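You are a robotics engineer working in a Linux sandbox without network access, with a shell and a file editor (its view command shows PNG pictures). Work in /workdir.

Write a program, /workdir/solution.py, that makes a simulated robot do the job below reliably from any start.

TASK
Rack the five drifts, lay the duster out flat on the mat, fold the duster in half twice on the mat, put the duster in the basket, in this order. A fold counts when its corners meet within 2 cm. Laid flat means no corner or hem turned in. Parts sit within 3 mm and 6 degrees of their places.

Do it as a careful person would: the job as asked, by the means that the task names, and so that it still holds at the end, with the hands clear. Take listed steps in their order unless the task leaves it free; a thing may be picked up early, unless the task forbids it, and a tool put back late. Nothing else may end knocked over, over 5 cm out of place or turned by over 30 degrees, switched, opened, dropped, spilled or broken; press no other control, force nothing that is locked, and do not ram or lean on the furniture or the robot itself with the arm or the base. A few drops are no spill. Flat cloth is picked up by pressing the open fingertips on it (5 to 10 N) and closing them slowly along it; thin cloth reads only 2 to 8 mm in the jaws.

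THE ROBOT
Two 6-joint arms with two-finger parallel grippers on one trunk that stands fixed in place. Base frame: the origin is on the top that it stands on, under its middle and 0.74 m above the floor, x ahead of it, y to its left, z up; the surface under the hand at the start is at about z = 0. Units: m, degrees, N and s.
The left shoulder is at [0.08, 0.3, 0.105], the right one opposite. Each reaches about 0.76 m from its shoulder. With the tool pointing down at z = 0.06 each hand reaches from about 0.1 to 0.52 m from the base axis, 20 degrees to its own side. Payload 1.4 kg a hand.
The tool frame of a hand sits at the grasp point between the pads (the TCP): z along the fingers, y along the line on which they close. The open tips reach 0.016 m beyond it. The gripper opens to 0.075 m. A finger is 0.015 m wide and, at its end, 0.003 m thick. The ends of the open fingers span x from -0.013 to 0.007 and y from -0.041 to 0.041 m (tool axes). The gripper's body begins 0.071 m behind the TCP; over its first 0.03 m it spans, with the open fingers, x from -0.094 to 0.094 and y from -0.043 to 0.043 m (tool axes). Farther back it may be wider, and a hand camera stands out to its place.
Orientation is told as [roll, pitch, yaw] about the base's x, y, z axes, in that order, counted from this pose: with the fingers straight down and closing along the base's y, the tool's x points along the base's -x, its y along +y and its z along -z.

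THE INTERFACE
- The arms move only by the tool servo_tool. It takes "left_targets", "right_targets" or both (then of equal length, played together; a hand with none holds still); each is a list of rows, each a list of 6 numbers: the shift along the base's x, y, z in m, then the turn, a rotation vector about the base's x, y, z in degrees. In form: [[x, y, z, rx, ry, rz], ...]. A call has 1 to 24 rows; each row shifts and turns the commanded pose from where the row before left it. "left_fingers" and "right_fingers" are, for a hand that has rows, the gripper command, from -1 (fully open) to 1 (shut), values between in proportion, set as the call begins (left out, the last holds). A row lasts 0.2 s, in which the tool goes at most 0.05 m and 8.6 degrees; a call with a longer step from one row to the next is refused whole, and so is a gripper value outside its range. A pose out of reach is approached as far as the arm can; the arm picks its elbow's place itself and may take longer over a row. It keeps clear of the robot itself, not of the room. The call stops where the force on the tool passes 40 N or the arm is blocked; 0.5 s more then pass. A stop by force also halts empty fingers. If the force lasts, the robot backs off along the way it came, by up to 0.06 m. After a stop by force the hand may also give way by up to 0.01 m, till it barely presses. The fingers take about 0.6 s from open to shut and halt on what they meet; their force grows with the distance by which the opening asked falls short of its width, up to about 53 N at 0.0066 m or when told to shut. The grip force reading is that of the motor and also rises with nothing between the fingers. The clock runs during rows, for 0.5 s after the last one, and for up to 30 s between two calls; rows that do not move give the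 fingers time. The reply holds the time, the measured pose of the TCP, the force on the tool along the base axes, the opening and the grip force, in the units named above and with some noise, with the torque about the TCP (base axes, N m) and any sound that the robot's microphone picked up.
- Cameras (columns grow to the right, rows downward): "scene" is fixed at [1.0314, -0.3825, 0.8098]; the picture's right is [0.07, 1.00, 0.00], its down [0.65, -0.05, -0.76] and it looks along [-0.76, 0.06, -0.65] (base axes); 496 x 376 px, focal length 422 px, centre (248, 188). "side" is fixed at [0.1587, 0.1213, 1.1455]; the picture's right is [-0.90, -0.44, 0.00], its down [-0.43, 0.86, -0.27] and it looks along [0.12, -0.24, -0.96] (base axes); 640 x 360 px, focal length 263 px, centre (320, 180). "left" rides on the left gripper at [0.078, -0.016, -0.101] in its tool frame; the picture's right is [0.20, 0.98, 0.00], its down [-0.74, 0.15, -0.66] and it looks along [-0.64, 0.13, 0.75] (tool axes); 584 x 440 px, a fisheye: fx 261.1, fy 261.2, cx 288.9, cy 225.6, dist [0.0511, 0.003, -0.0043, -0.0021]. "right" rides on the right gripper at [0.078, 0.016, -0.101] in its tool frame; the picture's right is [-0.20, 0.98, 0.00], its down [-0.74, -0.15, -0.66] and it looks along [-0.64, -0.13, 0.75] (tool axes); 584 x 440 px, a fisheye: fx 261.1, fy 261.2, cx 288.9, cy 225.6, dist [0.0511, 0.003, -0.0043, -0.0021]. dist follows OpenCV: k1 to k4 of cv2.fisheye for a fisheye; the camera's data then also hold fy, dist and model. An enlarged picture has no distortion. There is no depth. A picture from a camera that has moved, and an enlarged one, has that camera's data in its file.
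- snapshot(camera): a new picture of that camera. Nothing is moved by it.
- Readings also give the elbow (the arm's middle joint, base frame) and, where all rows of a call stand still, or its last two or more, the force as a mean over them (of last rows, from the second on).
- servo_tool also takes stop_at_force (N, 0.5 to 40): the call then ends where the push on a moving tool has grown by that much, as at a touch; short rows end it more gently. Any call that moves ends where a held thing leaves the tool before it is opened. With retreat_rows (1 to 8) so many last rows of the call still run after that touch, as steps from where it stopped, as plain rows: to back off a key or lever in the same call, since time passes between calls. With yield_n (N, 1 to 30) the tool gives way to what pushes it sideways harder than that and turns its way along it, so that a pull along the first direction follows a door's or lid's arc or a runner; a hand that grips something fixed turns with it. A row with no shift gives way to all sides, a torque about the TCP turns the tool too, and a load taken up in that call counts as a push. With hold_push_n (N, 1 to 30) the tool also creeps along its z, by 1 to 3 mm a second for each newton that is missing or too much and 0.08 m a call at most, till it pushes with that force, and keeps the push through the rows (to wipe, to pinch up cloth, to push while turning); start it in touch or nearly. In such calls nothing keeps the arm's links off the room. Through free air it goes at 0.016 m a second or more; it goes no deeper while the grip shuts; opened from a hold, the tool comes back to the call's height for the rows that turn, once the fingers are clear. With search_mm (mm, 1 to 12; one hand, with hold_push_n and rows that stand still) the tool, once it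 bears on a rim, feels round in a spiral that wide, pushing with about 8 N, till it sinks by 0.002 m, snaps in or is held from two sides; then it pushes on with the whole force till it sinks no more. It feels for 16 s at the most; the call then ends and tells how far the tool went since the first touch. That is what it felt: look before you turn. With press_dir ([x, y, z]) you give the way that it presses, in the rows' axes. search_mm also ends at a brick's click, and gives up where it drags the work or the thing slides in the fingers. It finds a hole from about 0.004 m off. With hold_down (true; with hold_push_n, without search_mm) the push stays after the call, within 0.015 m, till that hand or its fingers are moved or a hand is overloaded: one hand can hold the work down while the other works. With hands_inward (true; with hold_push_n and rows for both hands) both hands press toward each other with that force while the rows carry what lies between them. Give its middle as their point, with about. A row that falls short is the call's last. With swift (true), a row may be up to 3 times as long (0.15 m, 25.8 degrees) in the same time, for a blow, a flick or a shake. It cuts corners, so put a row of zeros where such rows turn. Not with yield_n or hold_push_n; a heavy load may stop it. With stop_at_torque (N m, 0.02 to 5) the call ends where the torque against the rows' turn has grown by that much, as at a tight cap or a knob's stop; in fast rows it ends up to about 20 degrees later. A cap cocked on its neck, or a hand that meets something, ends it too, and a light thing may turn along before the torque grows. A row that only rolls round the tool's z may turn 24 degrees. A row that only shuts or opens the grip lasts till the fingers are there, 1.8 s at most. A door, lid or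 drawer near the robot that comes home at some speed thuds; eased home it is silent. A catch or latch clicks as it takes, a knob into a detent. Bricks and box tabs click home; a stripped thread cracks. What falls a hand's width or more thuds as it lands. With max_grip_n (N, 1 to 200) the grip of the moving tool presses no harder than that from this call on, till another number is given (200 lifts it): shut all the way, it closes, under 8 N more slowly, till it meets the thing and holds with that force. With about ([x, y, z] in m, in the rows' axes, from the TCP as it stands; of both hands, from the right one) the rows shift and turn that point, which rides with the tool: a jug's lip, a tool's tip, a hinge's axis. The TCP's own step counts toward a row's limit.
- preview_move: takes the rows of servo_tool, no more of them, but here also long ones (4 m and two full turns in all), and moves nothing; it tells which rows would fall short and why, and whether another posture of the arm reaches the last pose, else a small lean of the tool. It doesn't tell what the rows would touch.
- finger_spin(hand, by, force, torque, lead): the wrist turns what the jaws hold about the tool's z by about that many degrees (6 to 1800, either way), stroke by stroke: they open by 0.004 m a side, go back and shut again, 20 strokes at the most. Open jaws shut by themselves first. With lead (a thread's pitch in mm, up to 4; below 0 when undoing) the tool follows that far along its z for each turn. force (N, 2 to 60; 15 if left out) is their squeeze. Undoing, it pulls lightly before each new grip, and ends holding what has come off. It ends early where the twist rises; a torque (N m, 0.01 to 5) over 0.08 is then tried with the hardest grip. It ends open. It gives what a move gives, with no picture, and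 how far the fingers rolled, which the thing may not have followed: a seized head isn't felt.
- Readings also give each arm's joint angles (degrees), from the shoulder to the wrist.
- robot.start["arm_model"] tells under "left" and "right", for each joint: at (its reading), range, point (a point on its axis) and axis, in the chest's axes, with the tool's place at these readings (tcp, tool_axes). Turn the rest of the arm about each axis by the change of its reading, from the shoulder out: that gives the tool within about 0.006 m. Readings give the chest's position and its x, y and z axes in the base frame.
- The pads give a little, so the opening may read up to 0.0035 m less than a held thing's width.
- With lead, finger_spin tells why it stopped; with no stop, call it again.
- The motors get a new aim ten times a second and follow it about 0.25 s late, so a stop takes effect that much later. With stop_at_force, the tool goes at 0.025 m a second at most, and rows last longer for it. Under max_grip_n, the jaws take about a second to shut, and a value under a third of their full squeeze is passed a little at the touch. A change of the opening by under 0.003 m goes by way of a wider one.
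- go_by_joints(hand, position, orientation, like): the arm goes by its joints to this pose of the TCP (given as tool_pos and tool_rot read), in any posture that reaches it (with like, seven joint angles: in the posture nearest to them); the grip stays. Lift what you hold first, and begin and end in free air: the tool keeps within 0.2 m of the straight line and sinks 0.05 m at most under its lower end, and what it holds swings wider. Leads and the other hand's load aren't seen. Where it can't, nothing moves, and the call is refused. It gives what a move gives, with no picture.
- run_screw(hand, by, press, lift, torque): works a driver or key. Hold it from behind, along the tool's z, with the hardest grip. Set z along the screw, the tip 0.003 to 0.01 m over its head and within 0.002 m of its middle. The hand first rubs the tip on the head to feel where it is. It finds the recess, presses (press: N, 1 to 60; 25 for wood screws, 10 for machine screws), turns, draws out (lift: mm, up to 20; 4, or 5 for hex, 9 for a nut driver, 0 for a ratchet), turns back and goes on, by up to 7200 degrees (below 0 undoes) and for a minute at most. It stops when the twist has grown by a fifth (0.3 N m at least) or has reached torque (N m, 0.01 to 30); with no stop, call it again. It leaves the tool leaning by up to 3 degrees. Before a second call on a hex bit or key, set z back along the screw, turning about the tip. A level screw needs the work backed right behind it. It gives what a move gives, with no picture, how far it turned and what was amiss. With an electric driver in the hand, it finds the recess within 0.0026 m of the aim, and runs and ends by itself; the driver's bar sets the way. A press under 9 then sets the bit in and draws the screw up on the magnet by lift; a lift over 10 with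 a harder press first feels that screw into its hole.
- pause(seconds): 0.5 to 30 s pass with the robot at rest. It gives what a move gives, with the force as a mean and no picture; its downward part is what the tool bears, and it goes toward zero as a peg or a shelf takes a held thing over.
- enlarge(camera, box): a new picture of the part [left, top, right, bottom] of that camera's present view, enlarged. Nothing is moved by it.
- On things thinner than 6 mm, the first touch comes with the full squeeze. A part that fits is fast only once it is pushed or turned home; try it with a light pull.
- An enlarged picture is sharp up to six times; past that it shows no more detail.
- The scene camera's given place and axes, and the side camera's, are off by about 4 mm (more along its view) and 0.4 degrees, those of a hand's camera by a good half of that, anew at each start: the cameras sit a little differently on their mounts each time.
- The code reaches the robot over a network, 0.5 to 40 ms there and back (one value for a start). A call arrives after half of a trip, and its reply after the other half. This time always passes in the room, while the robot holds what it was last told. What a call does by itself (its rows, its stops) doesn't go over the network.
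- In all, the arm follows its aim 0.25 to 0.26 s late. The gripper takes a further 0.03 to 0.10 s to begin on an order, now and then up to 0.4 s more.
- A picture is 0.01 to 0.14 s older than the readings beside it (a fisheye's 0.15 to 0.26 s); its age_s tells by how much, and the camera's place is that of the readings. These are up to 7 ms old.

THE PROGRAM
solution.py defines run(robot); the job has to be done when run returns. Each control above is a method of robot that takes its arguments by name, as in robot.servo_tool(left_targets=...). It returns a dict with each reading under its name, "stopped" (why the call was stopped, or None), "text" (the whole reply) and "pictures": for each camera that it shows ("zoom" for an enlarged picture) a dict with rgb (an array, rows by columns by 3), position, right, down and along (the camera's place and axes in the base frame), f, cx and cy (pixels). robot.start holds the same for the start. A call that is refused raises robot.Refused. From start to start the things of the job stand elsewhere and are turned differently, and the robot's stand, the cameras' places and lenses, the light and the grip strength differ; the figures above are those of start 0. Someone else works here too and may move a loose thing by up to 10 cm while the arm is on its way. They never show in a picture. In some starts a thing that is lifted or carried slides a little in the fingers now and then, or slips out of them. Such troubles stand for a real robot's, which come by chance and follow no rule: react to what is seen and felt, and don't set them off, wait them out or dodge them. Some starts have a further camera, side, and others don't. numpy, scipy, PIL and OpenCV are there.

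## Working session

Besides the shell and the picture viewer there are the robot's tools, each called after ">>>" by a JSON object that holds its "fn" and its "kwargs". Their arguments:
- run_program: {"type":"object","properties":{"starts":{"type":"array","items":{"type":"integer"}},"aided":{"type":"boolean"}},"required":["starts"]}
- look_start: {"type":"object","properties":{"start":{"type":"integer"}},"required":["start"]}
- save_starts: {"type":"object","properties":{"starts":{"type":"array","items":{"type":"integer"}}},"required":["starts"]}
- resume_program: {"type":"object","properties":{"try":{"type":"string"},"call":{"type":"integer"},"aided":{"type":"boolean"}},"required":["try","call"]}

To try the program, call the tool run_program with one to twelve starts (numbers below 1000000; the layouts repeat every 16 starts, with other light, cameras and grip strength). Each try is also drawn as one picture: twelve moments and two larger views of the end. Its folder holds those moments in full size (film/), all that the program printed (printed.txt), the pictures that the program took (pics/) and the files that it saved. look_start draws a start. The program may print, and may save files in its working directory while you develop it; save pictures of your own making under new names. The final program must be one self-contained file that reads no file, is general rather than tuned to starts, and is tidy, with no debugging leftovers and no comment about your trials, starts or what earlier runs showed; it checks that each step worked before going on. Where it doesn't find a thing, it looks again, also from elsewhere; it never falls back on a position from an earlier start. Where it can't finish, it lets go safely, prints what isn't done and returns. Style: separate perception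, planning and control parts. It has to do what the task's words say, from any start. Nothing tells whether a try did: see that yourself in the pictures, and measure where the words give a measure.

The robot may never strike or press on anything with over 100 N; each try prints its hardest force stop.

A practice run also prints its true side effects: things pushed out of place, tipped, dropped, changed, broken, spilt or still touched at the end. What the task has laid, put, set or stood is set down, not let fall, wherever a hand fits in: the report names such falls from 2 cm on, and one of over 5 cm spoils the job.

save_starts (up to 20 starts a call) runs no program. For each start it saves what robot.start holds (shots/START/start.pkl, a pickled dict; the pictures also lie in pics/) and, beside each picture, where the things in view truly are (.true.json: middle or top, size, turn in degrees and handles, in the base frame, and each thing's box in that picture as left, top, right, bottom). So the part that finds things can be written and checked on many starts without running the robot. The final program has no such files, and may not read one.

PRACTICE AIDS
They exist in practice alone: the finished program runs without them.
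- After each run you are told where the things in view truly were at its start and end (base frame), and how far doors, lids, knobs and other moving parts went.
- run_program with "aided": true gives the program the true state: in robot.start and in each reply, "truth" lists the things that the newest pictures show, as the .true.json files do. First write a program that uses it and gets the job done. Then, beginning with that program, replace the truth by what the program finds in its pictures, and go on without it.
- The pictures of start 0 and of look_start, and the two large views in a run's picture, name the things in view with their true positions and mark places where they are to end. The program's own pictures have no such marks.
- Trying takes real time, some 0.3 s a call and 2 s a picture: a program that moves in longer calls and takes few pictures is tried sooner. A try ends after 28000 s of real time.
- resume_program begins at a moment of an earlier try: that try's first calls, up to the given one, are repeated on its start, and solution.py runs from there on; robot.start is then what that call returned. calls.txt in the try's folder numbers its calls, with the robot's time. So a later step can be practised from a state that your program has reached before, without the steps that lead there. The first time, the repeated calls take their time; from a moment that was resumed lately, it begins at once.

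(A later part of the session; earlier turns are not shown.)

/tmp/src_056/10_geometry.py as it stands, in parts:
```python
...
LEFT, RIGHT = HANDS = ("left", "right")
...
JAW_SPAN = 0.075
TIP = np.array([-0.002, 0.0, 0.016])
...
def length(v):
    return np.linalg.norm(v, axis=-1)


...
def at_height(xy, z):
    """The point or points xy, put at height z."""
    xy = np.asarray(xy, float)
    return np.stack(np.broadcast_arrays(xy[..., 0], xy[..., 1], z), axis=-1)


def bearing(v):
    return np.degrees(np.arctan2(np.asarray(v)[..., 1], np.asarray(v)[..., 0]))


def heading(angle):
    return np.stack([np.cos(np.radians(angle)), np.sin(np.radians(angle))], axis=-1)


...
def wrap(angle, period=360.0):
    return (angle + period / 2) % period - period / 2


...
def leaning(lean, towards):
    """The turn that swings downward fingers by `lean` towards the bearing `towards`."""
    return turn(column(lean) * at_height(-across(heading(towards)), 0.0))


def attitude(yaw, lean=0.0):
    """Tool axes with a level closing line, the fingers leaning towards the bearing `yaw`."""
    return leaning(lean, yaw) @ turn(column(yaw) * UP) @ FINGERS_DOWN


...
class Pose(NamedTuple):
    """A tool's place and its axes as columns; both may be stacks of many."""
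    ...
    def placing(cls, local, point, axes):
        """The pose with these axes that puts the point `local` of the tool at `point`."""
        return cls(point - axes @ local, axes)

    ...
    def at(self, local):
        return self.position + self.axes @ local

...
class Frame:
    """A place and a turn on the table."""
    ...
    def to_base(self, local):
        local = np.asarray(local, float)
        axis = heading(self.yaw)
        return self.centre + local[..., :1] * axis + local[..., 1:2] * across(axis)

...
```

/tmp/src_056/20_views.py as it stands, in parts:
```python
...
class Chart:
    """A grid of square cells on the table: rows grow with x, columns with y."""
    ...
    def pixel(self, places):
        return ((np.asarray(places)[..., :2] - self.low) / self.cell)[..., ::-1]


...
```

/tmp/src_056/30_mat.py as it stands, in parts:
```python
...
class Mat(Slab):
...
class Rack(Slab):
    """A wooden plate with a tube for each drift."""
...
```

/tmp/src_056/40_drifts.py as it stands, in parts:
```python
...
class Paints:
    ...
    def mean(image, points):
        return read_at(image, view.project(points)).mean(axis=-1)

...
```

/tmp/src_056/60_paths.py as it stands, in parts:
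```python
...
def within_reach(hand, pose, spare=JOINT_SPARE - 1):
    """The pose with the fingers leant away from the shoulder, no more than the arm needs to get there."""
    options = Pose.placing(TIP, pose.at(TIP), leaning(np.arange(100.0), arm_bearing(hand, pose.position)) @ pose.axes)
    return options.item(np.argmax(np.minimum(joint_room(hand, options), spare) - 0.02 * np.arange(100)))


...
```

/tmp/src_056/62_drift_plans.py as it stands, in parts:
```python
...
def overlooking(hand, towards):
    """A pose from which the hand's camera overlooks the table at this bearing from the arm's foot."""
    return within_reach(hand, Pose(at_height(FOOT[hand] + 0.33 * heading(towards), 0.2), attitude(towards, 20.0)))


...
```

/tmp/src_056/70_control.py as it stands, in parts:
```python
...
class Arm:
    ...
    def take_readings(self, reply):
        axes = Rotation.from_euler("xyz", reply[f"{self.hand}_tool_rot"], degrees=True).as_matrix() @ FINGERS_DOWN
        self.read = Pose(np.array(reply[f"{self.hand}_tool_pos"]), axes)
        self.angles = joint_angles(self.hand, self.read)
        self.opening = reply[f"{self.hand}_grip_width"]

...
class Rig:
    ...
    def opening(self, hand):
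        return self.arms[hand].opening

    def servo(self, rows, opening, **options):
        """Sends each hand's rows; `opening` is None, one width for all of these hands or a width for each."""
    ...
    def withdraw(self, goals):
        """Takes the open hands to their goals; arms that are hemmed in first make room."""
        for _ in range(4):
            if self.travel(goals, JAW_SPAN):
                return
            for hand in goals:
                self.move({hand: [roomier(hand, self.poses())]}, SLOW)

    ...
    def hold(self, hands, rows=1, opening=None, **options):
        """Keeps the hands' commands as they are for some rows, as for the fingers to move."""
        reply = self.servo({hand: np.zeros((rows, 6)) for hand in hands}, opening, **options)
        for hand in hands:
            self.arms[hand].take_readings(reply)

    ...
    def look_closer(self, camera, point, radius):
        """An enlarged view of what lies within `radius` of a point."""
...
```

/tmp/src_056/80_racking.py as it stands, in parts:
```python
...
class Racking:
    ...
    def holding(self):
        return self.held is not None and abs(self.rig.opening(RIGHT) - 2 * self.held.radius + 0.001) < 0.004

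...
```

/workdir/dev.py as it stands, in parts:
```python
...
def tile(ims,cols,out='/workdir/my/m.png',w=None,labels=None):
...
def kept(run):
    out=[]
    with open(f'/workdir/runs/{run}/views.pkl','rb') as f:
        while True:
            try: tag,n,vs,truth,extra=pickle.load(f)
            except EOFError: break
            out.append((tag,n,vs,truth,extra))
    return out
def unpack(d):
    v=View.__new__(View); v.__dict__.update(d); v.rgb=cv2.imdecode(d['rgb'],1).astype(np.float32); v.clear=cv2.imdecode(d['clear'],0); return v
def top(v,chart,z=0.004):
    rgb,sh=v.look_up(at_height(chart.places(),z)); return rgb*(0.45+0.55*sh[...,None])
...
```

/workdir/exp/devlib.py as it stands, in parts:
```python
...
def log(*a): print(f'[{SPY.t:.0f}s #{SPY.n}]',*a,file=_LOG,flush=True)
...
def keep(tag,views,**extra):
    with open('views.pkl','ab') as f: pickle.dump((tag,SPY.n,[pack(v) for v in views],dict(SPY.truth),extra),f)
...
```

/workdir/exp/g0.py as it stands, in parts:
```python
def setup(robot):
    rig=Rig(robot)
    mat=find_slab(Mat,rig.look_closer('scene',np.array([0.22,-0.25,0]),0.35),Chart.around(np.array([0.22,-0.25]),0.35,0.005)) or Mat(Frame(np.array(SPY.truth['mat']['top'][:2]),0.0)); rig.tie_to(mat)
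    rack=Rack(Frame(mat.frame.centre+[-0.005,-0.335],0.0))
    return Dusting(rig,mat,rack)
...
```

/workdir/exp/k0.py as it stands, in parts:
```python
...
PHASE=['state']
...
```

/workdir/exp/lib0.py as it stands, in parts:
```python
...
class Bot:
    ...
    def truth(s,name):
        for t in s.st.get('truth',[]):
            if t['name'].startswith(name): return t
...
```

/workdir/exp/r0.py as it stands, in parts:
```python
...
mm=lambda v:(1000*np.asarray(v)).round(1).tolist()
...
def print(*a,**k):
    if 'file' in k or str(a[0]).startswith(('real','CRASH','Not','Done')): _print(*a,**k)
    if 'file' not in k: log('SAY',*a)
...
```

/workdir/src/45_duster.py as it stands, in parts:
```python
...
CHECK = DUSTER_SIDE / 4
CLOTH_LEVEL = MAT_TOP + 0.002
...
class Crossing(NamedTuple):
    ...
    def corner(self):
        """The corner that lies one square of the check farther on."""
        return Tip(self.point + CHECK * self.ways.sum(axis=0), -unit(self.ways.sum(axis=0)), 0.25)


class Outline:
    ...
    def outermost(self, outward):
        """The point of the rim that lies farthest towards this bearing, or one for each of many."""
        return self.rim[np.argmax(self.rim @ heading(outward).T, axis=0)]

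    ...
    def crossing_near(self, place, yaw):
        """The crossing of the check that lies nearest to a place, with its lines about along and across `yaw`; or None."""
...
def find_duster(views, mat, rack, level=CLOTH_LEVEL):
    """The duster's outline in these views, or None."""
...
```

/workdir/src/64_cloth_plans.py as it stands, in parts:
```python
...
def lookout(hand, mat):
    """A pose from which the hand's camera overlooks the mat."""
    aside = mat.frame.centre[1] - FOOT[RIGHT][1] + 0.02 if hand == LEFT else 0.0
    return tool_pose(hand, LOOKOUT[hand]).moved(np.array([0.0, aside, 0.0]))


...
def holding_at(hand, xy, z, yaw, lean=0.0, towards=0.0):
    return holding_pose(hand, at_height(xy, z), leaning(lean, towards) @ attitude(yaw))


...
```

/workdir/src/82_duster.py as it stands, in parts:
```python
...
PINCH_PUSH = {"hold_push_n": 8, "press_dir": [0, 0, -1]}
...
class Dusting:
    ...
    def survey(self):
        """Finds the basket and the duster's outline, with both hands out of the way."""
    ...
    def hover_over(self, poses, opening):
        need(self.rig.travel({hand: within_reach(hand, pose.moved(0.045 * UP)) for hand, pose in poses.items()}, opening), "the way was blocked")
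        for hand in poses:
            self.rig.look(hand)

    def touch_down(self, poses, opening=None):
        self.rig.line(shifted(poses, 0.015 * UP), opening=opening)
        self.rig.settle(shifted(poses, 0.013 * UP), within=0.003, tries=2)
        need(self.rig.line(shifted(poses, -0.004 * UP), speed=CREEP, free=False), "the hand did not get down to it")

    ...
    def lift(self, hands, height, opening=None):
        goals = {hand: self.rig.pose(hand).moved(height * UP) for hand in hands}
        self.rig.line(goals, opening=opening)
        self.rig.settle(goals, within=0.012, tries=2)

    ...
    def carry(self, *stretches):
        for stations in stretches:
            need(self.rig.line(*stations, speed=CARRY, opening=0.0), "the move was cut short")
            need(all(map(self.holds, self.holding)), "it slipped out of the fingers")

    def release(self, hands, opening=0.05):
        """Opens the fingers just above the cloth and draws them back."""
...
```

View /workdir/my/m.png

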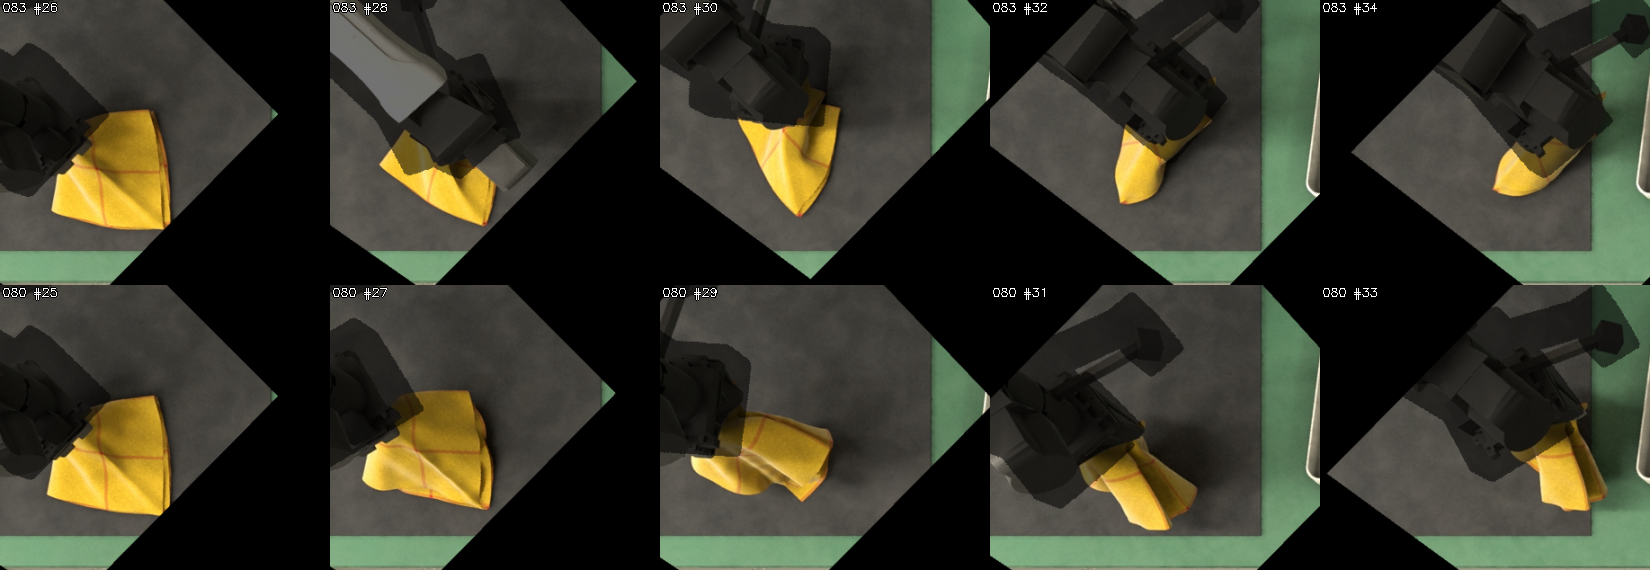

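```bash
cd /workdir && grep -l -i "sweep" exp/*.py; grep -h -A14 "def sweep" exp/*.py | cut -c1-260 | head -60; grep -n "def attitude" -A8 src/10_geometry.py; grep -n "def leaning" -A5 src/10_geometry.py; grep -n "^TIP\|^JAW" src/*.py
```

```text
exp/h0.py
exp/h3.py
def sweep(D,edge,d,opening=0.05,out=0.008,push=8,tilt=5,share=1.0,rows=6):
    rig=D.rig; P=dict(PINCH_PUSH,hold_push_n=push); yaw=wrap(bearing(d)-90+10,180)-10
    p=Pose.placing(TIP,at_height(edge+(opening/2-out)*d,CLOTH_LEVEL),leaning(tilt,bearing(d))@attitude(yaw))
    rig.travel({RIGHT:p.moved(0.045*UP)}); rig.look(RIGHT)
    D.touch_down({RIGHT:p},opening); rig.hold([RIGHT],rows=5,**P)
    tl=lambda:log('   tilt',round(float(np.degrees(np.arcsin(rig.pose(RIGHT).axes[:2,2]@d))),1),'inset',mm((rig.pose(RIGHT).at(TIP)[:2]-edge)@d),'w',rig.opening(RIGHT))
    tl()
    r=rig.servo({RIGHT:[[*(share*d*opening/2/rows),0,0,0,0]]*rows},0.0,**P); rig.arms[RIGHT].take_readings(r); tl(); tipview(D)
    D.lift([RIGHT],0.035); tl(); sideview(D,0.13); cloth_truth()
    return p
def put_back(D):
    D.set_down([RIGHT]); D.release([RIGHT])
def fold_over(D,a,b,lean=45):
    rig=D.rig; d=unit(b-a); L=length(b-a); yaw=wrap(bearing(d)-90,180)
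    st=lambda s,z,k:{RIGHT:holding_pose(RIGHT,at_height(a+s*d,z),leaning(k*lean,bearing(-d))@attitude(yaw))}
--
def sweep_at(hand,tip,other,aim,opening=0.05,out=0.01):
    off,lean,_=box_points((-90,90),range(-20,51,3),(0,)).T
    yaw=bearing(tip.inward)+off
    options=Pose.placing(TIP,at_height(tip.point+(opening/2-out)*tip.inward,CLOTH_LEVEL+0.0001*np.abs(lean)),leaning(5.0,bearing(tip.inward))@attitude(yaw,lean))
    cost=30*(hardship(hand,options)+hardship(hand,options.moved(0.03*UP))+crowding({hand:options,OTHER[hand]:other}))+0.7*np.abs(lean)+0.3*np.abs(wrap(yaw-aim))
    b=cost.argmin(); return Grip(tip,options.item(b),opening,cost[b])
def tipped(h,g,xy,z,tilt,swivel=0.0,roll=0.0,tail=0.0):
    return holding_pose(h,at_height(xy,z),leaning(roll,tail)@turn(swivel*UP)@leaning(tilt,bearing(g.tip.inward))@g.pose.axes)
def plan2(c,mat,end=(0.26,-0.23),line=105):
    r,l=side_tips((c[0]+c[3])/2,(c[1]+c[2])/2)
    gl=sweep_at(LEFT,l,lookout(RIGHT,mat),-60); aside=tipped(LEFT,gl,gl.spot,0.025,35)
    gr=sweep_at(RIGHT,r,aside,-60); G={LEFT:gl,RIGHT:gr}
    sw=line-bearing(r.inward); span=length(l.point-r.point)-0.055; mid=(l.point+r.point)/2; tail=line-90; top=np.array(end)+0.19*heading(tail)
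    def st(c,z,k=1.0,roll=0.0): return {h:tipped(h,g,c-MIRROR[h]*span/2*heading(line-(1-k)*sw),z,40 if h==LEFT else min(40,80*k),k*sw,roll*(h==RIGHT),tail) for h,g in G.items()}
    up=[st(mid+k*(top-mid),z,s) for k,z,s in ((0.15,0.1,0.1),(0.6,0.17,0.5),(1,0.175,1))]
94:def attitude(yaw, lean=0.0):
95-    """Tool axes with a level closing line, the fingers leaning towards the bearing `yaw`."""
96-    return leaning(lean, yaw) @ turn(column(yaw) * UP) @ FINGERS_DOWN
97-
98-
99-def arm_bearing(hand, point):
100-    return bearing(np.asarray(point)[..., :2] - FOOT[hand])
101-
102-
89:def leaning(lean, towards):
90-    """The turn that swings downward fingers by `lean` towards the bearing `towards`."""
91-    return turn(column(lean) * at_height(-across(heading(towards)), 0.0))
92-
93-
94-def attitude(yaw, lean=0.0):
src/10_geometry.py:35:JAW_SPAN = 0.075
src/10_geometry.py:36:TIP = np.array([-0.002, 0.0, 0.016])
src/45_duster.py:11:TIP_RADIUS = 0.035
```

```bash
cd /workdir && cat > exp/s2.py <<'E'
VAR=dict()
def rel(tag=''):
    c=np.array(SPY.truth['duster']['own_corners']); log(tag,(1000*(c-at_height(c.mean(axis=0)[:2],0.0))).round().astype(int).tolist(),'max',round(1000*max(length(a-b) for a in c for b in c)),SPY.truth['duster']['lies_open'])
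def sweep(D,edge,d,yaw,opening=0.06,out=0.012,push=8,tilt=5,share=1.0,rows=6):
    rig=D.rig; P=dict(PINCH_PUSH,hold_push_n=push)
    pose=lambda e:within_reach(RIGHT,Pose.placing(TIP,at_height(e+(opening/2-out)*d,CLOTH_LEVEL),leaning(tilt,bearing(d))@attitude(yaw)))
    D.hover_over({RIGHT:pose(edge)},JAW_SPAN)
    view=rig.look_closer(RIGHT,at_height(edge,CLOTH_LEVEL),0.08)
    e2=find_duster([view],D.mat,D.rack,CLOTH_LEVEL+0.002).outermost(bearing(-d)); log('edge',mm(edge),mm(e2))
    if length(e2-edge)<0.012: edge=e2
    D.touch_down({RIGHT:pose(edge)},opening); rig.hold([RIGHT],rows=5,**P)
    def tl():
        log('   tilt',round(float(np.degrees(np.arcsin(rig.pose(RIGHT).axes[:2,2]@d))),1),'inset',mm((rig.pose(RIGHT).at(TIP)[:2]-edge)@d),'w',rig.opening(RIGHT),SPY.last['right_grasp_force'])
        keep('z',[rig.look_closer(RIGHT,rig.pose(RIGHT).at(TIP),0.06)])
    tl()
    r=rig.servo({RIGHT:[[*(share*d*opening/2/rows),0,0,0,0]]*rows},0.0,**P); rig.arms[RIGHT].take_readings(r)
    D.holding.add(RIGHT); D.lift([RIGHT],0.025,opening=0.0); tl()
    rig.withdraw({LEFT: overlooking(LEFT, 45)})
def main(robot):
    log(VAR)
    D=setup(robot); rig=D.rig; o=D.survey(); PHASE[0]='x'
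    def Z(tag='',p=None): keep('z',[rig.look_closer('scene',rig.pose(RIGHT).at(TIP)*[1,1,0.5] if p is None else at_height(p,0.01),0.2)]); rel(tag)
    yaw=VAR['out']+VAR['flip']
    sweep(D,o.outermost(VAR['out']),-heading(VAR['out']),yaw,**VAR.get('k',{})); Z('gathered'); c=rig.pose(RIGHT).at(TIP)[:2]
    diagonal=Frame(D.basket.frame.centre,VAR['diag']+wrap(D.basket.frame.yaw,90)); L=VAR.get('lean',0)
    for xy,z,t in VAR["first"]: D.carry([{RIGHT:holding_at(RIGHT,c+xy,z,yaw+t,L,VAR['out']+t+180)}]); Z()
    for xy,z,t in VAR['then']: D.carry([{RIGHT:holding_at(RIGHT,diagonal.to_base(xy),z,diagonal.yaw+VAR['flip']+t,L*(z>0.03),diagonal.yaw+t+180)}]); Z()
    D.release([RIGHT],0.025); rig.withdraw({RIGHT:lookout(RIGHT,D.mat)}); Z('end',D.basket.frame.centre)
E
./var s2 "out=135,flip=-90,diag=135,first=[([0.0,0.04],0.05,-15)],then=[([-0.18,0.08],0.075,-35),([-0.08,0.01],0.075,-25),([0.0,-0.008],0.07,0),([0.055,0],0.05,0),([0.075,0],0.02,0)]"
```

```text
(no output)
```

>>> {"fn": "resume_program", "kwargs": {"try": "078_start102", "call": 478, "aided": true}}

```text
start 102: the program ran to its end; ended at 648 s after 43 calls; force stops 0; side effects: none; picture: runs/084_start102/film.png
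truly, at the start (base frame, m): red bearing drift middle [0.347, -0.655, 0.025], turned -113.0 degrees; purple bearing drift middle [0.392, -0.455, 0.025], turned -76.0 degrees; blue bearing drift middle [0.327, -0.498, 0.025], turned 173.0 degrees; green bearing drift middle [0.408, -0.546, 0.025], turned 87.0 degrees; orange bearing drift middle [0.295, -0.696, 0.025], turned -63.0 degrees; duster middle [0.183, -0.155, 0.027], its own corners [[0.144, -0.205, 0.004], [0.087, -0.149, 0.005], [0.217, -0.168, 0.067], [0.267, -0.205, 0.004]], 19% lying open; mat top [0.22, -0.2, 0.003], turned 90.0 degrees; cloth basket top [0.261, 0.221, 0.004], turned 83.0 degrees; basket middle [0.261, 0.221, 0.02], turned 83.0 degrees; clipboard middle [-0.105, -0.62, 0.009], turned 176.0 degrees
truly, at the end (base frame, m): red bearing drift middle [0.227, -0.583, 0.033], turned -121.0 degrees; purple bearing drift middle [0.227, -0.535, 0.033], turned -101.0 degrees; blue bearing drift middle [0.227, -0.487, 0.033], turned 163.0 degrees; green bearing drift middle [0.175, -0.563, 0.033], turned 62.0 degrees; orange bearing drift middle [0.175, -0.507, 0.033], turned -43.0 degrees; duster middle [0.273, 0.22, 0.009], its own corners [[0.352, 0.293, 0.009], [0.359, 0.274, 0.005], [0.335, 0.303, 0.018], [0.339, 0.299, 0.006]], 26% lying open; mat top [0.22, -0.2, 0.003], turned 90.0 degrees; cloth basket top [0.261, 0.221, 0.004], turned 83.0 degrees; basket middle [0.261, 0.221, 0.02], turned 83.0 degrees
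real 89 cpu 4
```

```bash
cd /workdir && ./var s2 "out=225,flip=-90,diag=135,k=dict(opening=0.055),first=[([-0.05,0.04],0.04,-20),([-0.07,0.12],0.04,-50),([-0.04,0.21],0.05,-85)],then=[([-0.13,0.11],0.075,-15),([-0.07,0.02],0.075,-25),([0.0,-0.008],0.07,0),([0.06,0],0.05,0),([0.08,0],0.02,0)]"
```

```text
(no output)
```

>>> {"fn": "resume_program", "kwargs": {"try": "078_start102", "call": 478, "aided": true}}

```text
start 102: the program ran to its end; ended at 665 s after 50 calls; force stops 0; side effects: none; picture: runs/085_start102/film.png
truly, at the start (base frame, m): red bearing drift middle [0.347, -0.655, 0.025], turned -113.0 degrees; purple bearing drift middle [0.392, -0.455, 0.025], turned -76.0 degrees; blue bearing drift middle [0.327, -0.498, 0.025], turned 173.0 degrees; green bearing drift middle [0.408, -0.546, 0.025], turned 87.0 degrees; orange bearing drift middle [0.295, -0.696, 0.025], turned -63.0 degrees; duster middle [0.183, -0.155, 0.027], its own corners [[0.144, -0.205, 0.004], [0.087, -0.149, 0.005], [0.217, -0.168, 0.067], [0.267, -0.205, 0.004]], 19% lying open; mat top [0.22, -0.2, 0.003], turned 90.0 degrees; cloth basket top [0.261, 0.221, 0.004], turned 83.0 degrees; basket middle [0.261, 0.221, 0.02], turned 83.0 degrees; clipboard middle [-0.105, -0.62, 0.009], turned 176.0 degrees
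truly, at the end (base frame, m): red bearing drift middle [0.227, -0.583, 0.033], turned -121.0 degrees; purple bearing drift middle [0.227, -0.535, 0.033], turned -101.0 degrees; blue bearing drift middle [0.227, -0.487, 0.033], turned 163.0 degrees; green bearing drift middle [0.175, -0.563, 0.033], turned 62.0 degrees; orange bearing drift middle [0.175, -0.507, 0.033], turned -43.0 degrees; duster middle [0.254, 0.217, 0.008], its own corners [[0.324, 0.133, 0.01], [0.32, 0.13, 0.005], [0.323, 0.147, 0.018], [0.329, 0.147, 0.009]], 27% lying open; mat top [0.22, -0.2, 0.003], turned 90.0 degrees; cloth basket top [0.261, 0.221, 0.004], turned 83.0 degrees; basket middle [0.261, 0.221, 0.02], turned 83.0 degrees
real 104 cpu 4
```

```bash
cd /workdir && ./shown 2 6 270
```

```text
084_start102
[605s #2] {'out': 135, 'flip': -90, 'diag': 135, 'first': [([0.0, 0.04], 0.05, -15)], 'then': [([-0.18, 0.08], 0.075, -35), ([-0.08, 0.01], 0.075, -25), ([0.0, -0.008], 0
[615s #15] edge [252.3, -113.2] [252.3, -113.2]
[620s #18]    tilt 5.6 inset 18.3 w 0.0598 0.0
[623s #22]    tilt 3.4 inset 37.9 w 0.0029 52.1
[627s #26] gathered [[2, -1, 7], [6, -5, 4], [-3, 4, 17], [-5, 3, 7]] max 18 0.25
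[629s #28]  [[7, -3, 6], [2, -9, 4], [-2, 7, 14], [-6, 6, 6]] max 19 0.24
[631s #30]  [[4, -3, 6], [1, -17, 4], [-1, 10, 20], [-5, 10, 9]] max 32 0.22
[633s #32]  [[1, -2, 2], [-1, -15, 1], [5, 9, 22], [-4, 7, 13]] max 32 0.22
[635s #34]  [[3, 1, 30], [0, -17, 33], [-3, 11, 30], [1, 7, 18]] max 28 0.21
[636s #36]  [[6, 0, 8], [13, -19, 5], [-10, 11, 19], [-7, 8, 8]] max 40 0.25
[638s #38]  [[6, 1, 8], [13, -18, 5], [-11, 11, 20], [-8, 8, 8]] max 41 0.25
[648s #43] end [[6, 1, 9], [13, -18, 5], [-11, 11, 18], [-7, 7, 6]] max 40 0.26
085_start102
[605s #2] {'out': 225, 'flip': -90, 'diag': 135, 'k': {'opening': 0.055}, 'first': [([-0.05, 0.04], 0.04, -20), ([-0.07, 0.12], 0.04, -50), ([-0.04, 0.21], 0.05, -85)], '
[617s #15] edge [261.3, -263.2] [258.3, -254.2]
[624s #19]    tilt 4.4 inset 12.2 w 0.055 0.3
[630s #25]    tilt 2.9 inset 27.8 w 0.0035 17.1
[635s #29] gathered [[0, 3, 7], [4, -1, 4], [0, -5, 16], [-3, 3, 8]] max 13 0.25
[636s #31]  [[1, 3, 7], [3, -2, 4], [-3, -5, 16], [-2, 4, 8]] max 14 0.25
[639s #33]  [[2, 2, 7], [2, -3, 4], [-4, -2, 16], [0, 4, 8]] max 13 0.25
[641s #35]  [[3, -2, 7], [-1, -5, 4], [-5, 3, 16], [3, 4, 8]] max 14 0.25
[643s #37]  [[2, -3, 7], [-4, -4, 4], [-3, 5, 16], [5, 3, 8]] max 15 0.23
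[645s #39]  [[0, -4, 7], [-5, -4, 4], [-1, 5, 16], [6, 2, 8]] max 16 0.23
[647s #41]  [[-1, -1, 54], [-7, -5, 52], [2, 7, 52], [7, -2, 47]] max 15 0.21
[648s #43]  [[-1, -6, 10], [-5, -8, 5], [0, 8, 19], [5, 8, 8]] max 22 0.25
[650s #45]  [[0, -7, 10], [-4, -10, 5], [0, 7, 19], [5, 8, 8]] max 22 0.25
[665s #50] end [[0, -6, 10], [-4, -9, 5], [-1, 8, 18], [5, 8, 9]] max 22 0.27
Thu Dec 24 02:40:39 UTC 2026
```

View /workdir/my/m.png

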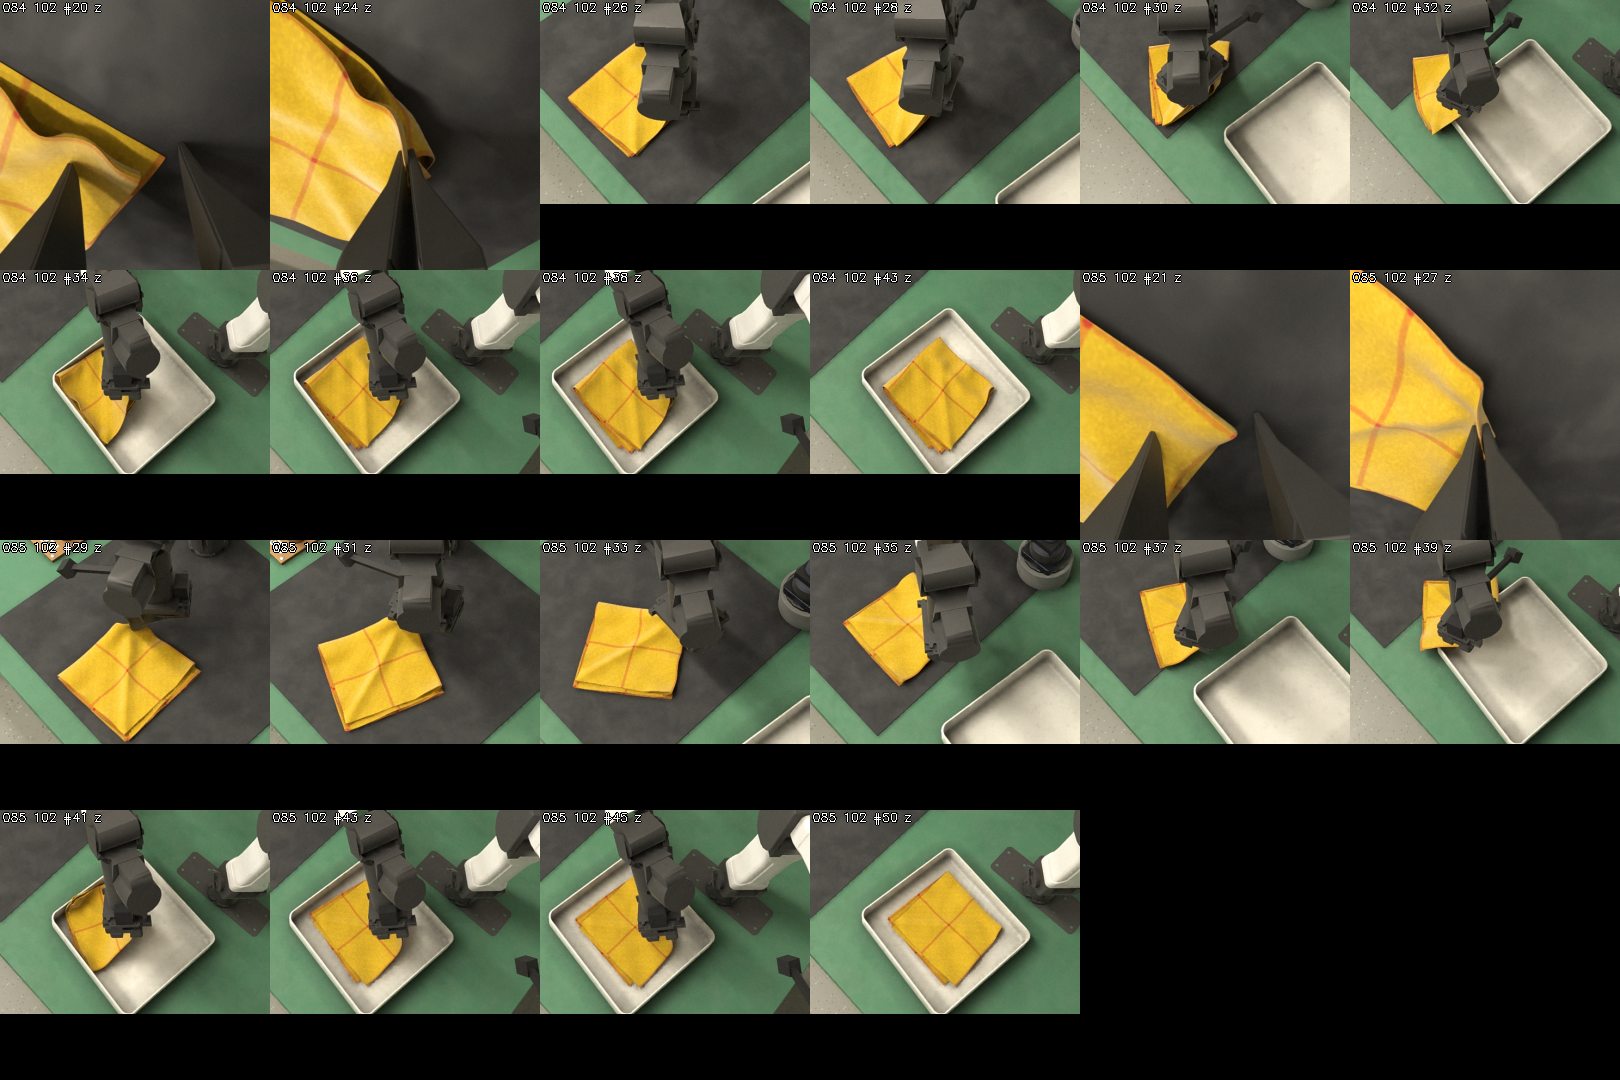

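```bash
cd /workdir
./var s2 "out=225,flip=-90,diag=135,k=dict(opening=0.055),first=[([0.03,0.03],0.12,0),([0.1,0.1],0.22,-10),([0.08,0.2],0.27,-70)],then=[([-0.09,0.0],0.27,0),([-0.08,0.0],0.2,0),([0.0,0.0],0.14,0),([0.06,0],0.06,0),([0.08,0],0.02,0)]"
```

```text
(no output)
```

>>> {"fn": "resume_program", "kwargs": {"try": "078_start102", "call": 478, "aided": true}}

```text
start 102: the program ran to its end; ended at 659 s after 48 calls; force stops 0; side effects: none; picture: runs/086_start102/film.png
truly, at the start (base frame, m): red bearing drift middle [0.347, -0.655, 0.025], turned -113.0 degrees; purple bearing drift middle [0.392, -0.455, 0.025], turned -76.0 degrees; blue bearing drift middle [0.327, -0.498, 0.025], turned 173.0 degrees; green bearing drift middle [0.408, -0.546, 0.025], turned 87.0 degrees; orange bearing drift middle [0.295, -0.696, 0.025], turned -63.0 degrees; duster middle [0.183, -0.155, 0.027], its own corners [[0.144, -0.205, 0.004], [0.087, -0.149, 0.005], [0.217, -0.168, 0.067], [0.267, -0.205, 0.004]], 19% lying open; mat top [0.22, -0.2, 0.003], turned 90.0 degrees; cloth basket top [0.261, 0.221, 0.004], turned 83.0 degrees; basket middle [0.261, 0.221, 0.02], turned 83.0 degrees; clipboard middle [-0.105, -0.62, 0.009], turned 176.0 degrees
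truly, at the end (base frame, m): red bearing drift middle [0.227, -0.583, 0.033], turned -121.0 degrees; purple bearing drift middle [0.227, -0.535, 0.033], turned -101.0 degrees; blue bearing drift middle [0.227, -0.487, 0.033], turned 163.0 degrees; green bearing drift middle [0.175, -0.563, 0.033], turned 62.0 degrees; orange bearing drift middle [0.175, -0.507, 0.033], turned -43.0 degrees; duster middle [0.255, 0.224, 0.015], its own corners [[0.354, 0.216, 0.009], [0.278, 0.246, 0.005], [0.342, 0.198, 0.012], [0.354, 0.226, 0.011]], 24% lying open; mat top [0.22, -0.2, 0.003], turned 90.0 degrees; cloth basket top [0.261, 0.221, 0.004], turned 83.0 degrees; basket middle [0.261, 0.221, 0.02], turned 83.0 degrees
real 88 cpu 4
```

```bash
cd /workdir && ./var s2 "out=225,flip=-90,diag=135,lean=20,k=dict(opening=0.055),first=[([-0.04,0.05],0.04,-25),([-0.045,0.13],0.05,-60),([0.0,0.22],0.07,-100)],then=[([-0.14,0.1],0.11,-20),([-0.07,0.02],0.12,-20),([0.0,-0.008],0.11,0),([0.06,0],0.07,0),([0.08,0],0.02,0)]"
```

```text
(no output)
```

>>> {"fn": "resume_program", "kwargs": {"try": "078_start102", "call": 478, "aided": true}}

```text
start 102: the program ran to its end; ended at 661 s after 50 calls; force stops 0; side effects: none; picture: runs/087_start102/film.png
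truly, at the start (base frame, m): red bearing drift middle [0.347, -0.655, 0.025], turned -113.0 degrees; purple bearing drift middle [0.392, -0.455, 0.025], turned -76.0 degrees; blue bearing drift middle [0.327, -0.498, 0.025], turned 173.0 degrees; green bearing drift middle [0.408, -0.546, 0.025], turned 87.0 degrees; orange bearing drift middle [0.295, -0.696, 0.025], turned -63.0 degrees; duster middle [0.183, -0.155, 0.027], its own corners [[0.144, -0.205, 0.004], [0.087, -0.149, 0.005], [0.217, -0.168, 0.067], [0.267, -0.205, 0.004]], 19% lying open; mat top [0.22, -0.2, 0.003], turned 90.0 degrees; cloth basket top [0.261, 0.221, 0.004], turned 83.0 degrees; basket middle [0.261, 0.221, 0.02], turned 83.0 degrees; clipboard middle [-0.105, -0.62, 0.009], turned 176.0 degrees
truly, at the end (base frame, m): red bearing drift middle [0.227, -0.583, 0.033], turned -121.0 degrees; purple bearing drift middle [0.227, -0.535, 0.033], turned -101.0 degrees; blue bearing drift middle [0.227, -0.487, 0.033], turned 163.0 degrees; green bearing drift middle [0.175, -0.563, 0.033], turned 62.0 degrees; orange bearing drift middle [0.175, -0.507, 0.033], turned -43.0 degrees; duster middle [0.26, 0.221, 0.008], its own corners [[0.339, 0.143, 0.01], [0.336, 0.142, 0.005], [0.334, 0.157, 0.019], [0.341, 0.16, 0.008]], 27% lying open; mat top [0.22, -0.2, 0.003], turned 90.0 degrees; cloth basket top [0.261, 0.221, 0.004], turned 83.0 degrees; basket middle [0.261, 0.221, 0.02], turned 83.0 degrees
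real 89 cpu 4
```

```bash
cd /workdir && X="-e tilt -e edge" ./shown 2 8 200
```

```text
086_start102
[605s #2] {'out': 225, 'flip': -90, 'diag': 135, 'k': {'opening': 0.055}, 'first': [([0.03, 0.03], 0.12, 0), ([0.1, 0.1], 0.22, -10), ([0.08, 0.2], 0.27, -70)], 'then': [
[632s #27] gathered [[-1, 2, 7], [2, -2, 4], [3, -3, 15], [-5, 3, 8]] max 12 0.24
[634s #29]  [[-1, 2, 7], [2, -2, 4], [4, -3, 14], [-4, 3, 8]] max 11 0.17
[636s #31]  [[-3, 6, 20], [-4, -24, 22], [11, 6, 39], [-2, 11, 26]] max 38 0.11
[639s #33]  [[7, 3, 67], [-21, 6, 64], [0, -12, 82], [13, 2, 76]] max 36 0.1
[642s #35]  [[7, -2, 65], [-9, 17, 65], [-9, -6, 80], [11, -8, 75]] max 34 0.1
[644s #37]  [[11, -6, 5], [-19, 25, 5], [-6, -10, 9], [14, -8, 5]] max 47 0.11
[645s #39]  [[17, -13, 7], [-37, 46, 11], [-2, -25, 16], [21, -9, 8]] max 80 0.12
[647s #41]  [[19, -12, 8], [-36, 47, 5], [-4, -26, 13], [22, -8, 9]] max 81 0.19
[649s #43]  [[19, -10, 8], [-42, 41, 5], [0, -26, 18], [22, -4, 13]] max 80 0.2
[659s #48] end [[22, -5, 9], [-54, 25, 5], [10, -23, 12], [22, 5, 11]] max 82 0.24
087_start102
[605s #2] {'out': 225, 'flip': -90, 'diag': 135, 'lean': 20, 'k': {'opening': 0.055}, 'first': [([-0.04, 0.05], 0.04, -25), ([-0.045, 0.13], 0.05, -60), ([0.0, 0.22], 0.0
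[635s #29] gathered [[0, 3, 7], [4, 0, 4], [-2, -5, 16], [-3, 3, 8]] max 14 0.25
[637s #31]  [[2, 2, 7], [4, -1, 4], [-3, -5, 16], [-1, 4, 8]] max 14 0.25
[639s #33]  [[3, 2, 7], [2, -3, 4], [-4, -3, 16], [1, 4, 8]] max 13 0.23
[641s #35]  [[3, 0, 7], [0, -2, 4], [-5, 1, 16], [2, 2, 8]] max 13 0.22
[643s #37]  [[-1, -5, 7], [-5, -7, 4], [-1, 7, 17], [6, 5, 7]] max 20 0.22
[645s #39]  [[-3, -5, 9], [-7, -5, 4], [2, 6, 14], [7, 3, 8]] max 17 0.2
[647s #41]  [[-2, -7, 16], [-4, -6, 13], [-1, 7, 20], [6, 7, 9]] max 18 0.21
[649s #43]  [[1, -8, 10], [-2, -9, 5], [-4, 7, 20], [5, 9, 8]] max 22 0.24
[650s #45]  [[1, -7, 10], [-2, -8, 5], [-4, 7, 19], [5, 9, 8]] max 21 0.25
[661s #50] end [[2, -8, 10], [-2, -9, 5], [-4, 7, 19], [4, 10, 8]] max 21 0.27
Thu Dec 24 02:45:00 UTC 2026
```

View /workdir/my/m.png

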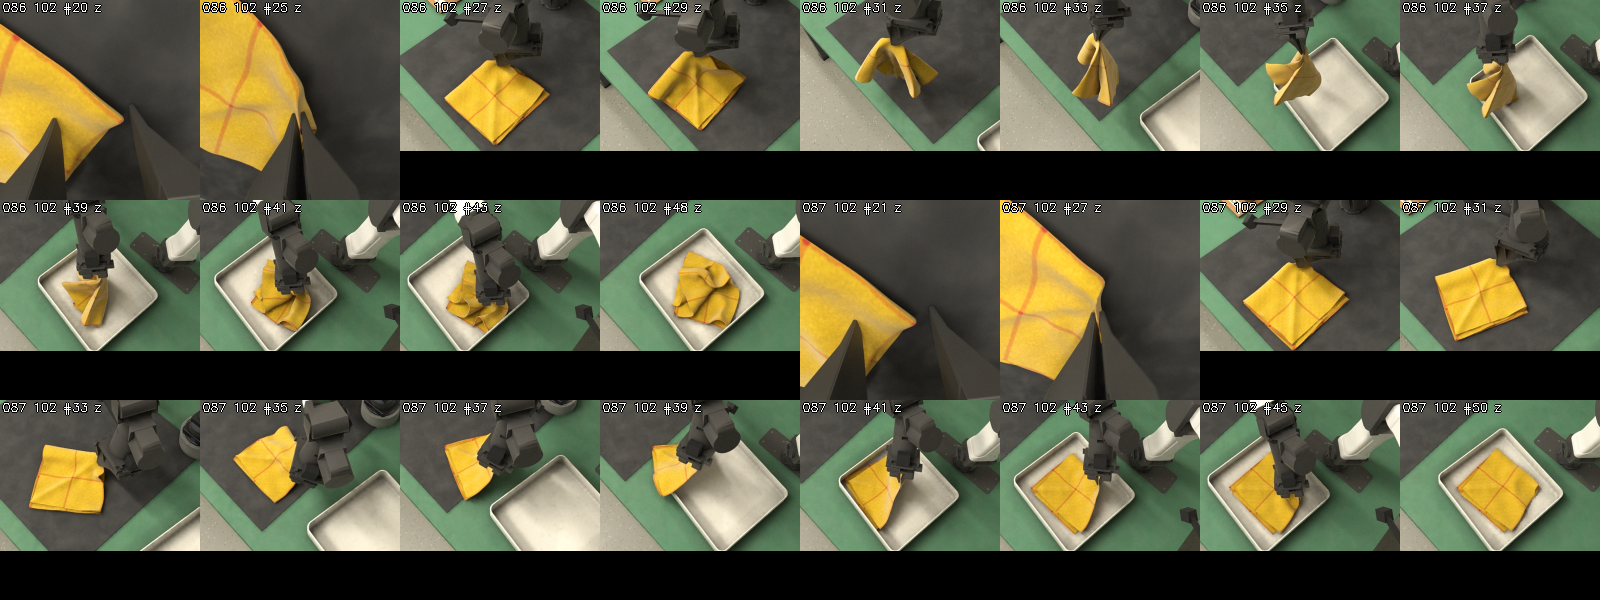

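```bash
cd /workdir
python3 - <<'F'
from dev import *
mat=Mat(Frame(np.array([0.22,-0.2]),0.0)); rack=Rack(Frame(mat.frame.centre+[-0.005,-0.335],0.0))
I=[];L=[]
for run in ('075','076','077','078'):
    K=[k for k in kept(run+'_start102') if k[0]=='z']
    import re
    ends=[int(m[1]) for m in re.finditer(r'#(\d+)\] (END|released)',open(f'runs/{run}_start102/log.txt').read())]
    for n in ends:
        ks=[k for k in K if n-2<=k[1]<=n]
        vs=[unpack(k[2][0]) for k in ks]; c=np.array(ks[-1][3]['duster']['own_corners'])
        for v in vs:
            o=find_duster([v],mat,rack)
            cr=o.crossing_near(np.array([0.404,-0.104])-CHECK,0.0)
            ch=Chart(np.array([0.22,-0.3]),np.array([0.45,-0.05]),0.0008); im=np.ascontiguousarray(top(v,ch,0.007))
            for i,p in enumerate(c): cv2.circle(im,tuple(ch.pixel(p).astype(int).tolist()),3,[(0,0,255),(0,255,255),(0,255,0),(255,0,255)][i],1)
            if cr:
                for p in (cr.point,cr.corner.point,cr.point+CHECK*cr.ways[0],cr.point+CHECK*cr.ways[1]): cv2.drawMarker(im,tuple(ch.pixel(p).astype(int).tolist()),(255,255,255),0,7)
                print(run,n,v.position.round(2),(1000*(cr.corner.point-c[2,:2])).round(),(1000*(c[2]-c[0])).round(),(1000*(c[3]-c[2])).round())
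            I.append(im);L.append(f'{run} {n}')
tile(I[:18],6,w=270,labels=L)
F
```

```text
076 24 [0.57 0.35 1.02] [11. 76.] [ 30. -44.   1.] [-19.  10.  -4.]
076 36 [0.57 0.35 1.02] [15.  3.] [ 26. -29.  -3.] [-60.  25.   0.]
076 46 [0.57 0.35 1.02] [36. 52.] [-36. -15.   1.] [-53. -23.  -4.]
076 57 [0.57 0.35 1.02] [26. 24.] [-36. -14.   1.] [-53. -24.  -4.]
077 25 [0.57 0.35 1.02] [14.  0.] [-13.  24.   1.] [-20.   4.  -5.]
077 41 [0.57 0.35 1.02] [6. 0.] [-12.  24.   2.] [-21.   4.  -5.]
077 52 [0.57 0.35 1.02] [ 7. -2.] [-11.  24.   2.] [-23.   4.  -5.]
078 40 [0.57 0.35 1.02] [ 5. -1.] [ 6. -4.  6.] [-10.   5.  -5.]
078 53 [0.57 0.35 1.02] [ 5. -2.] [ 7. -4.  6.] [-10.   5.  -5.]
078 53 [0.15 0.15 0.42] [9. 1.] [ 7. -4.  6.] [-10.   5.  -5.]
```

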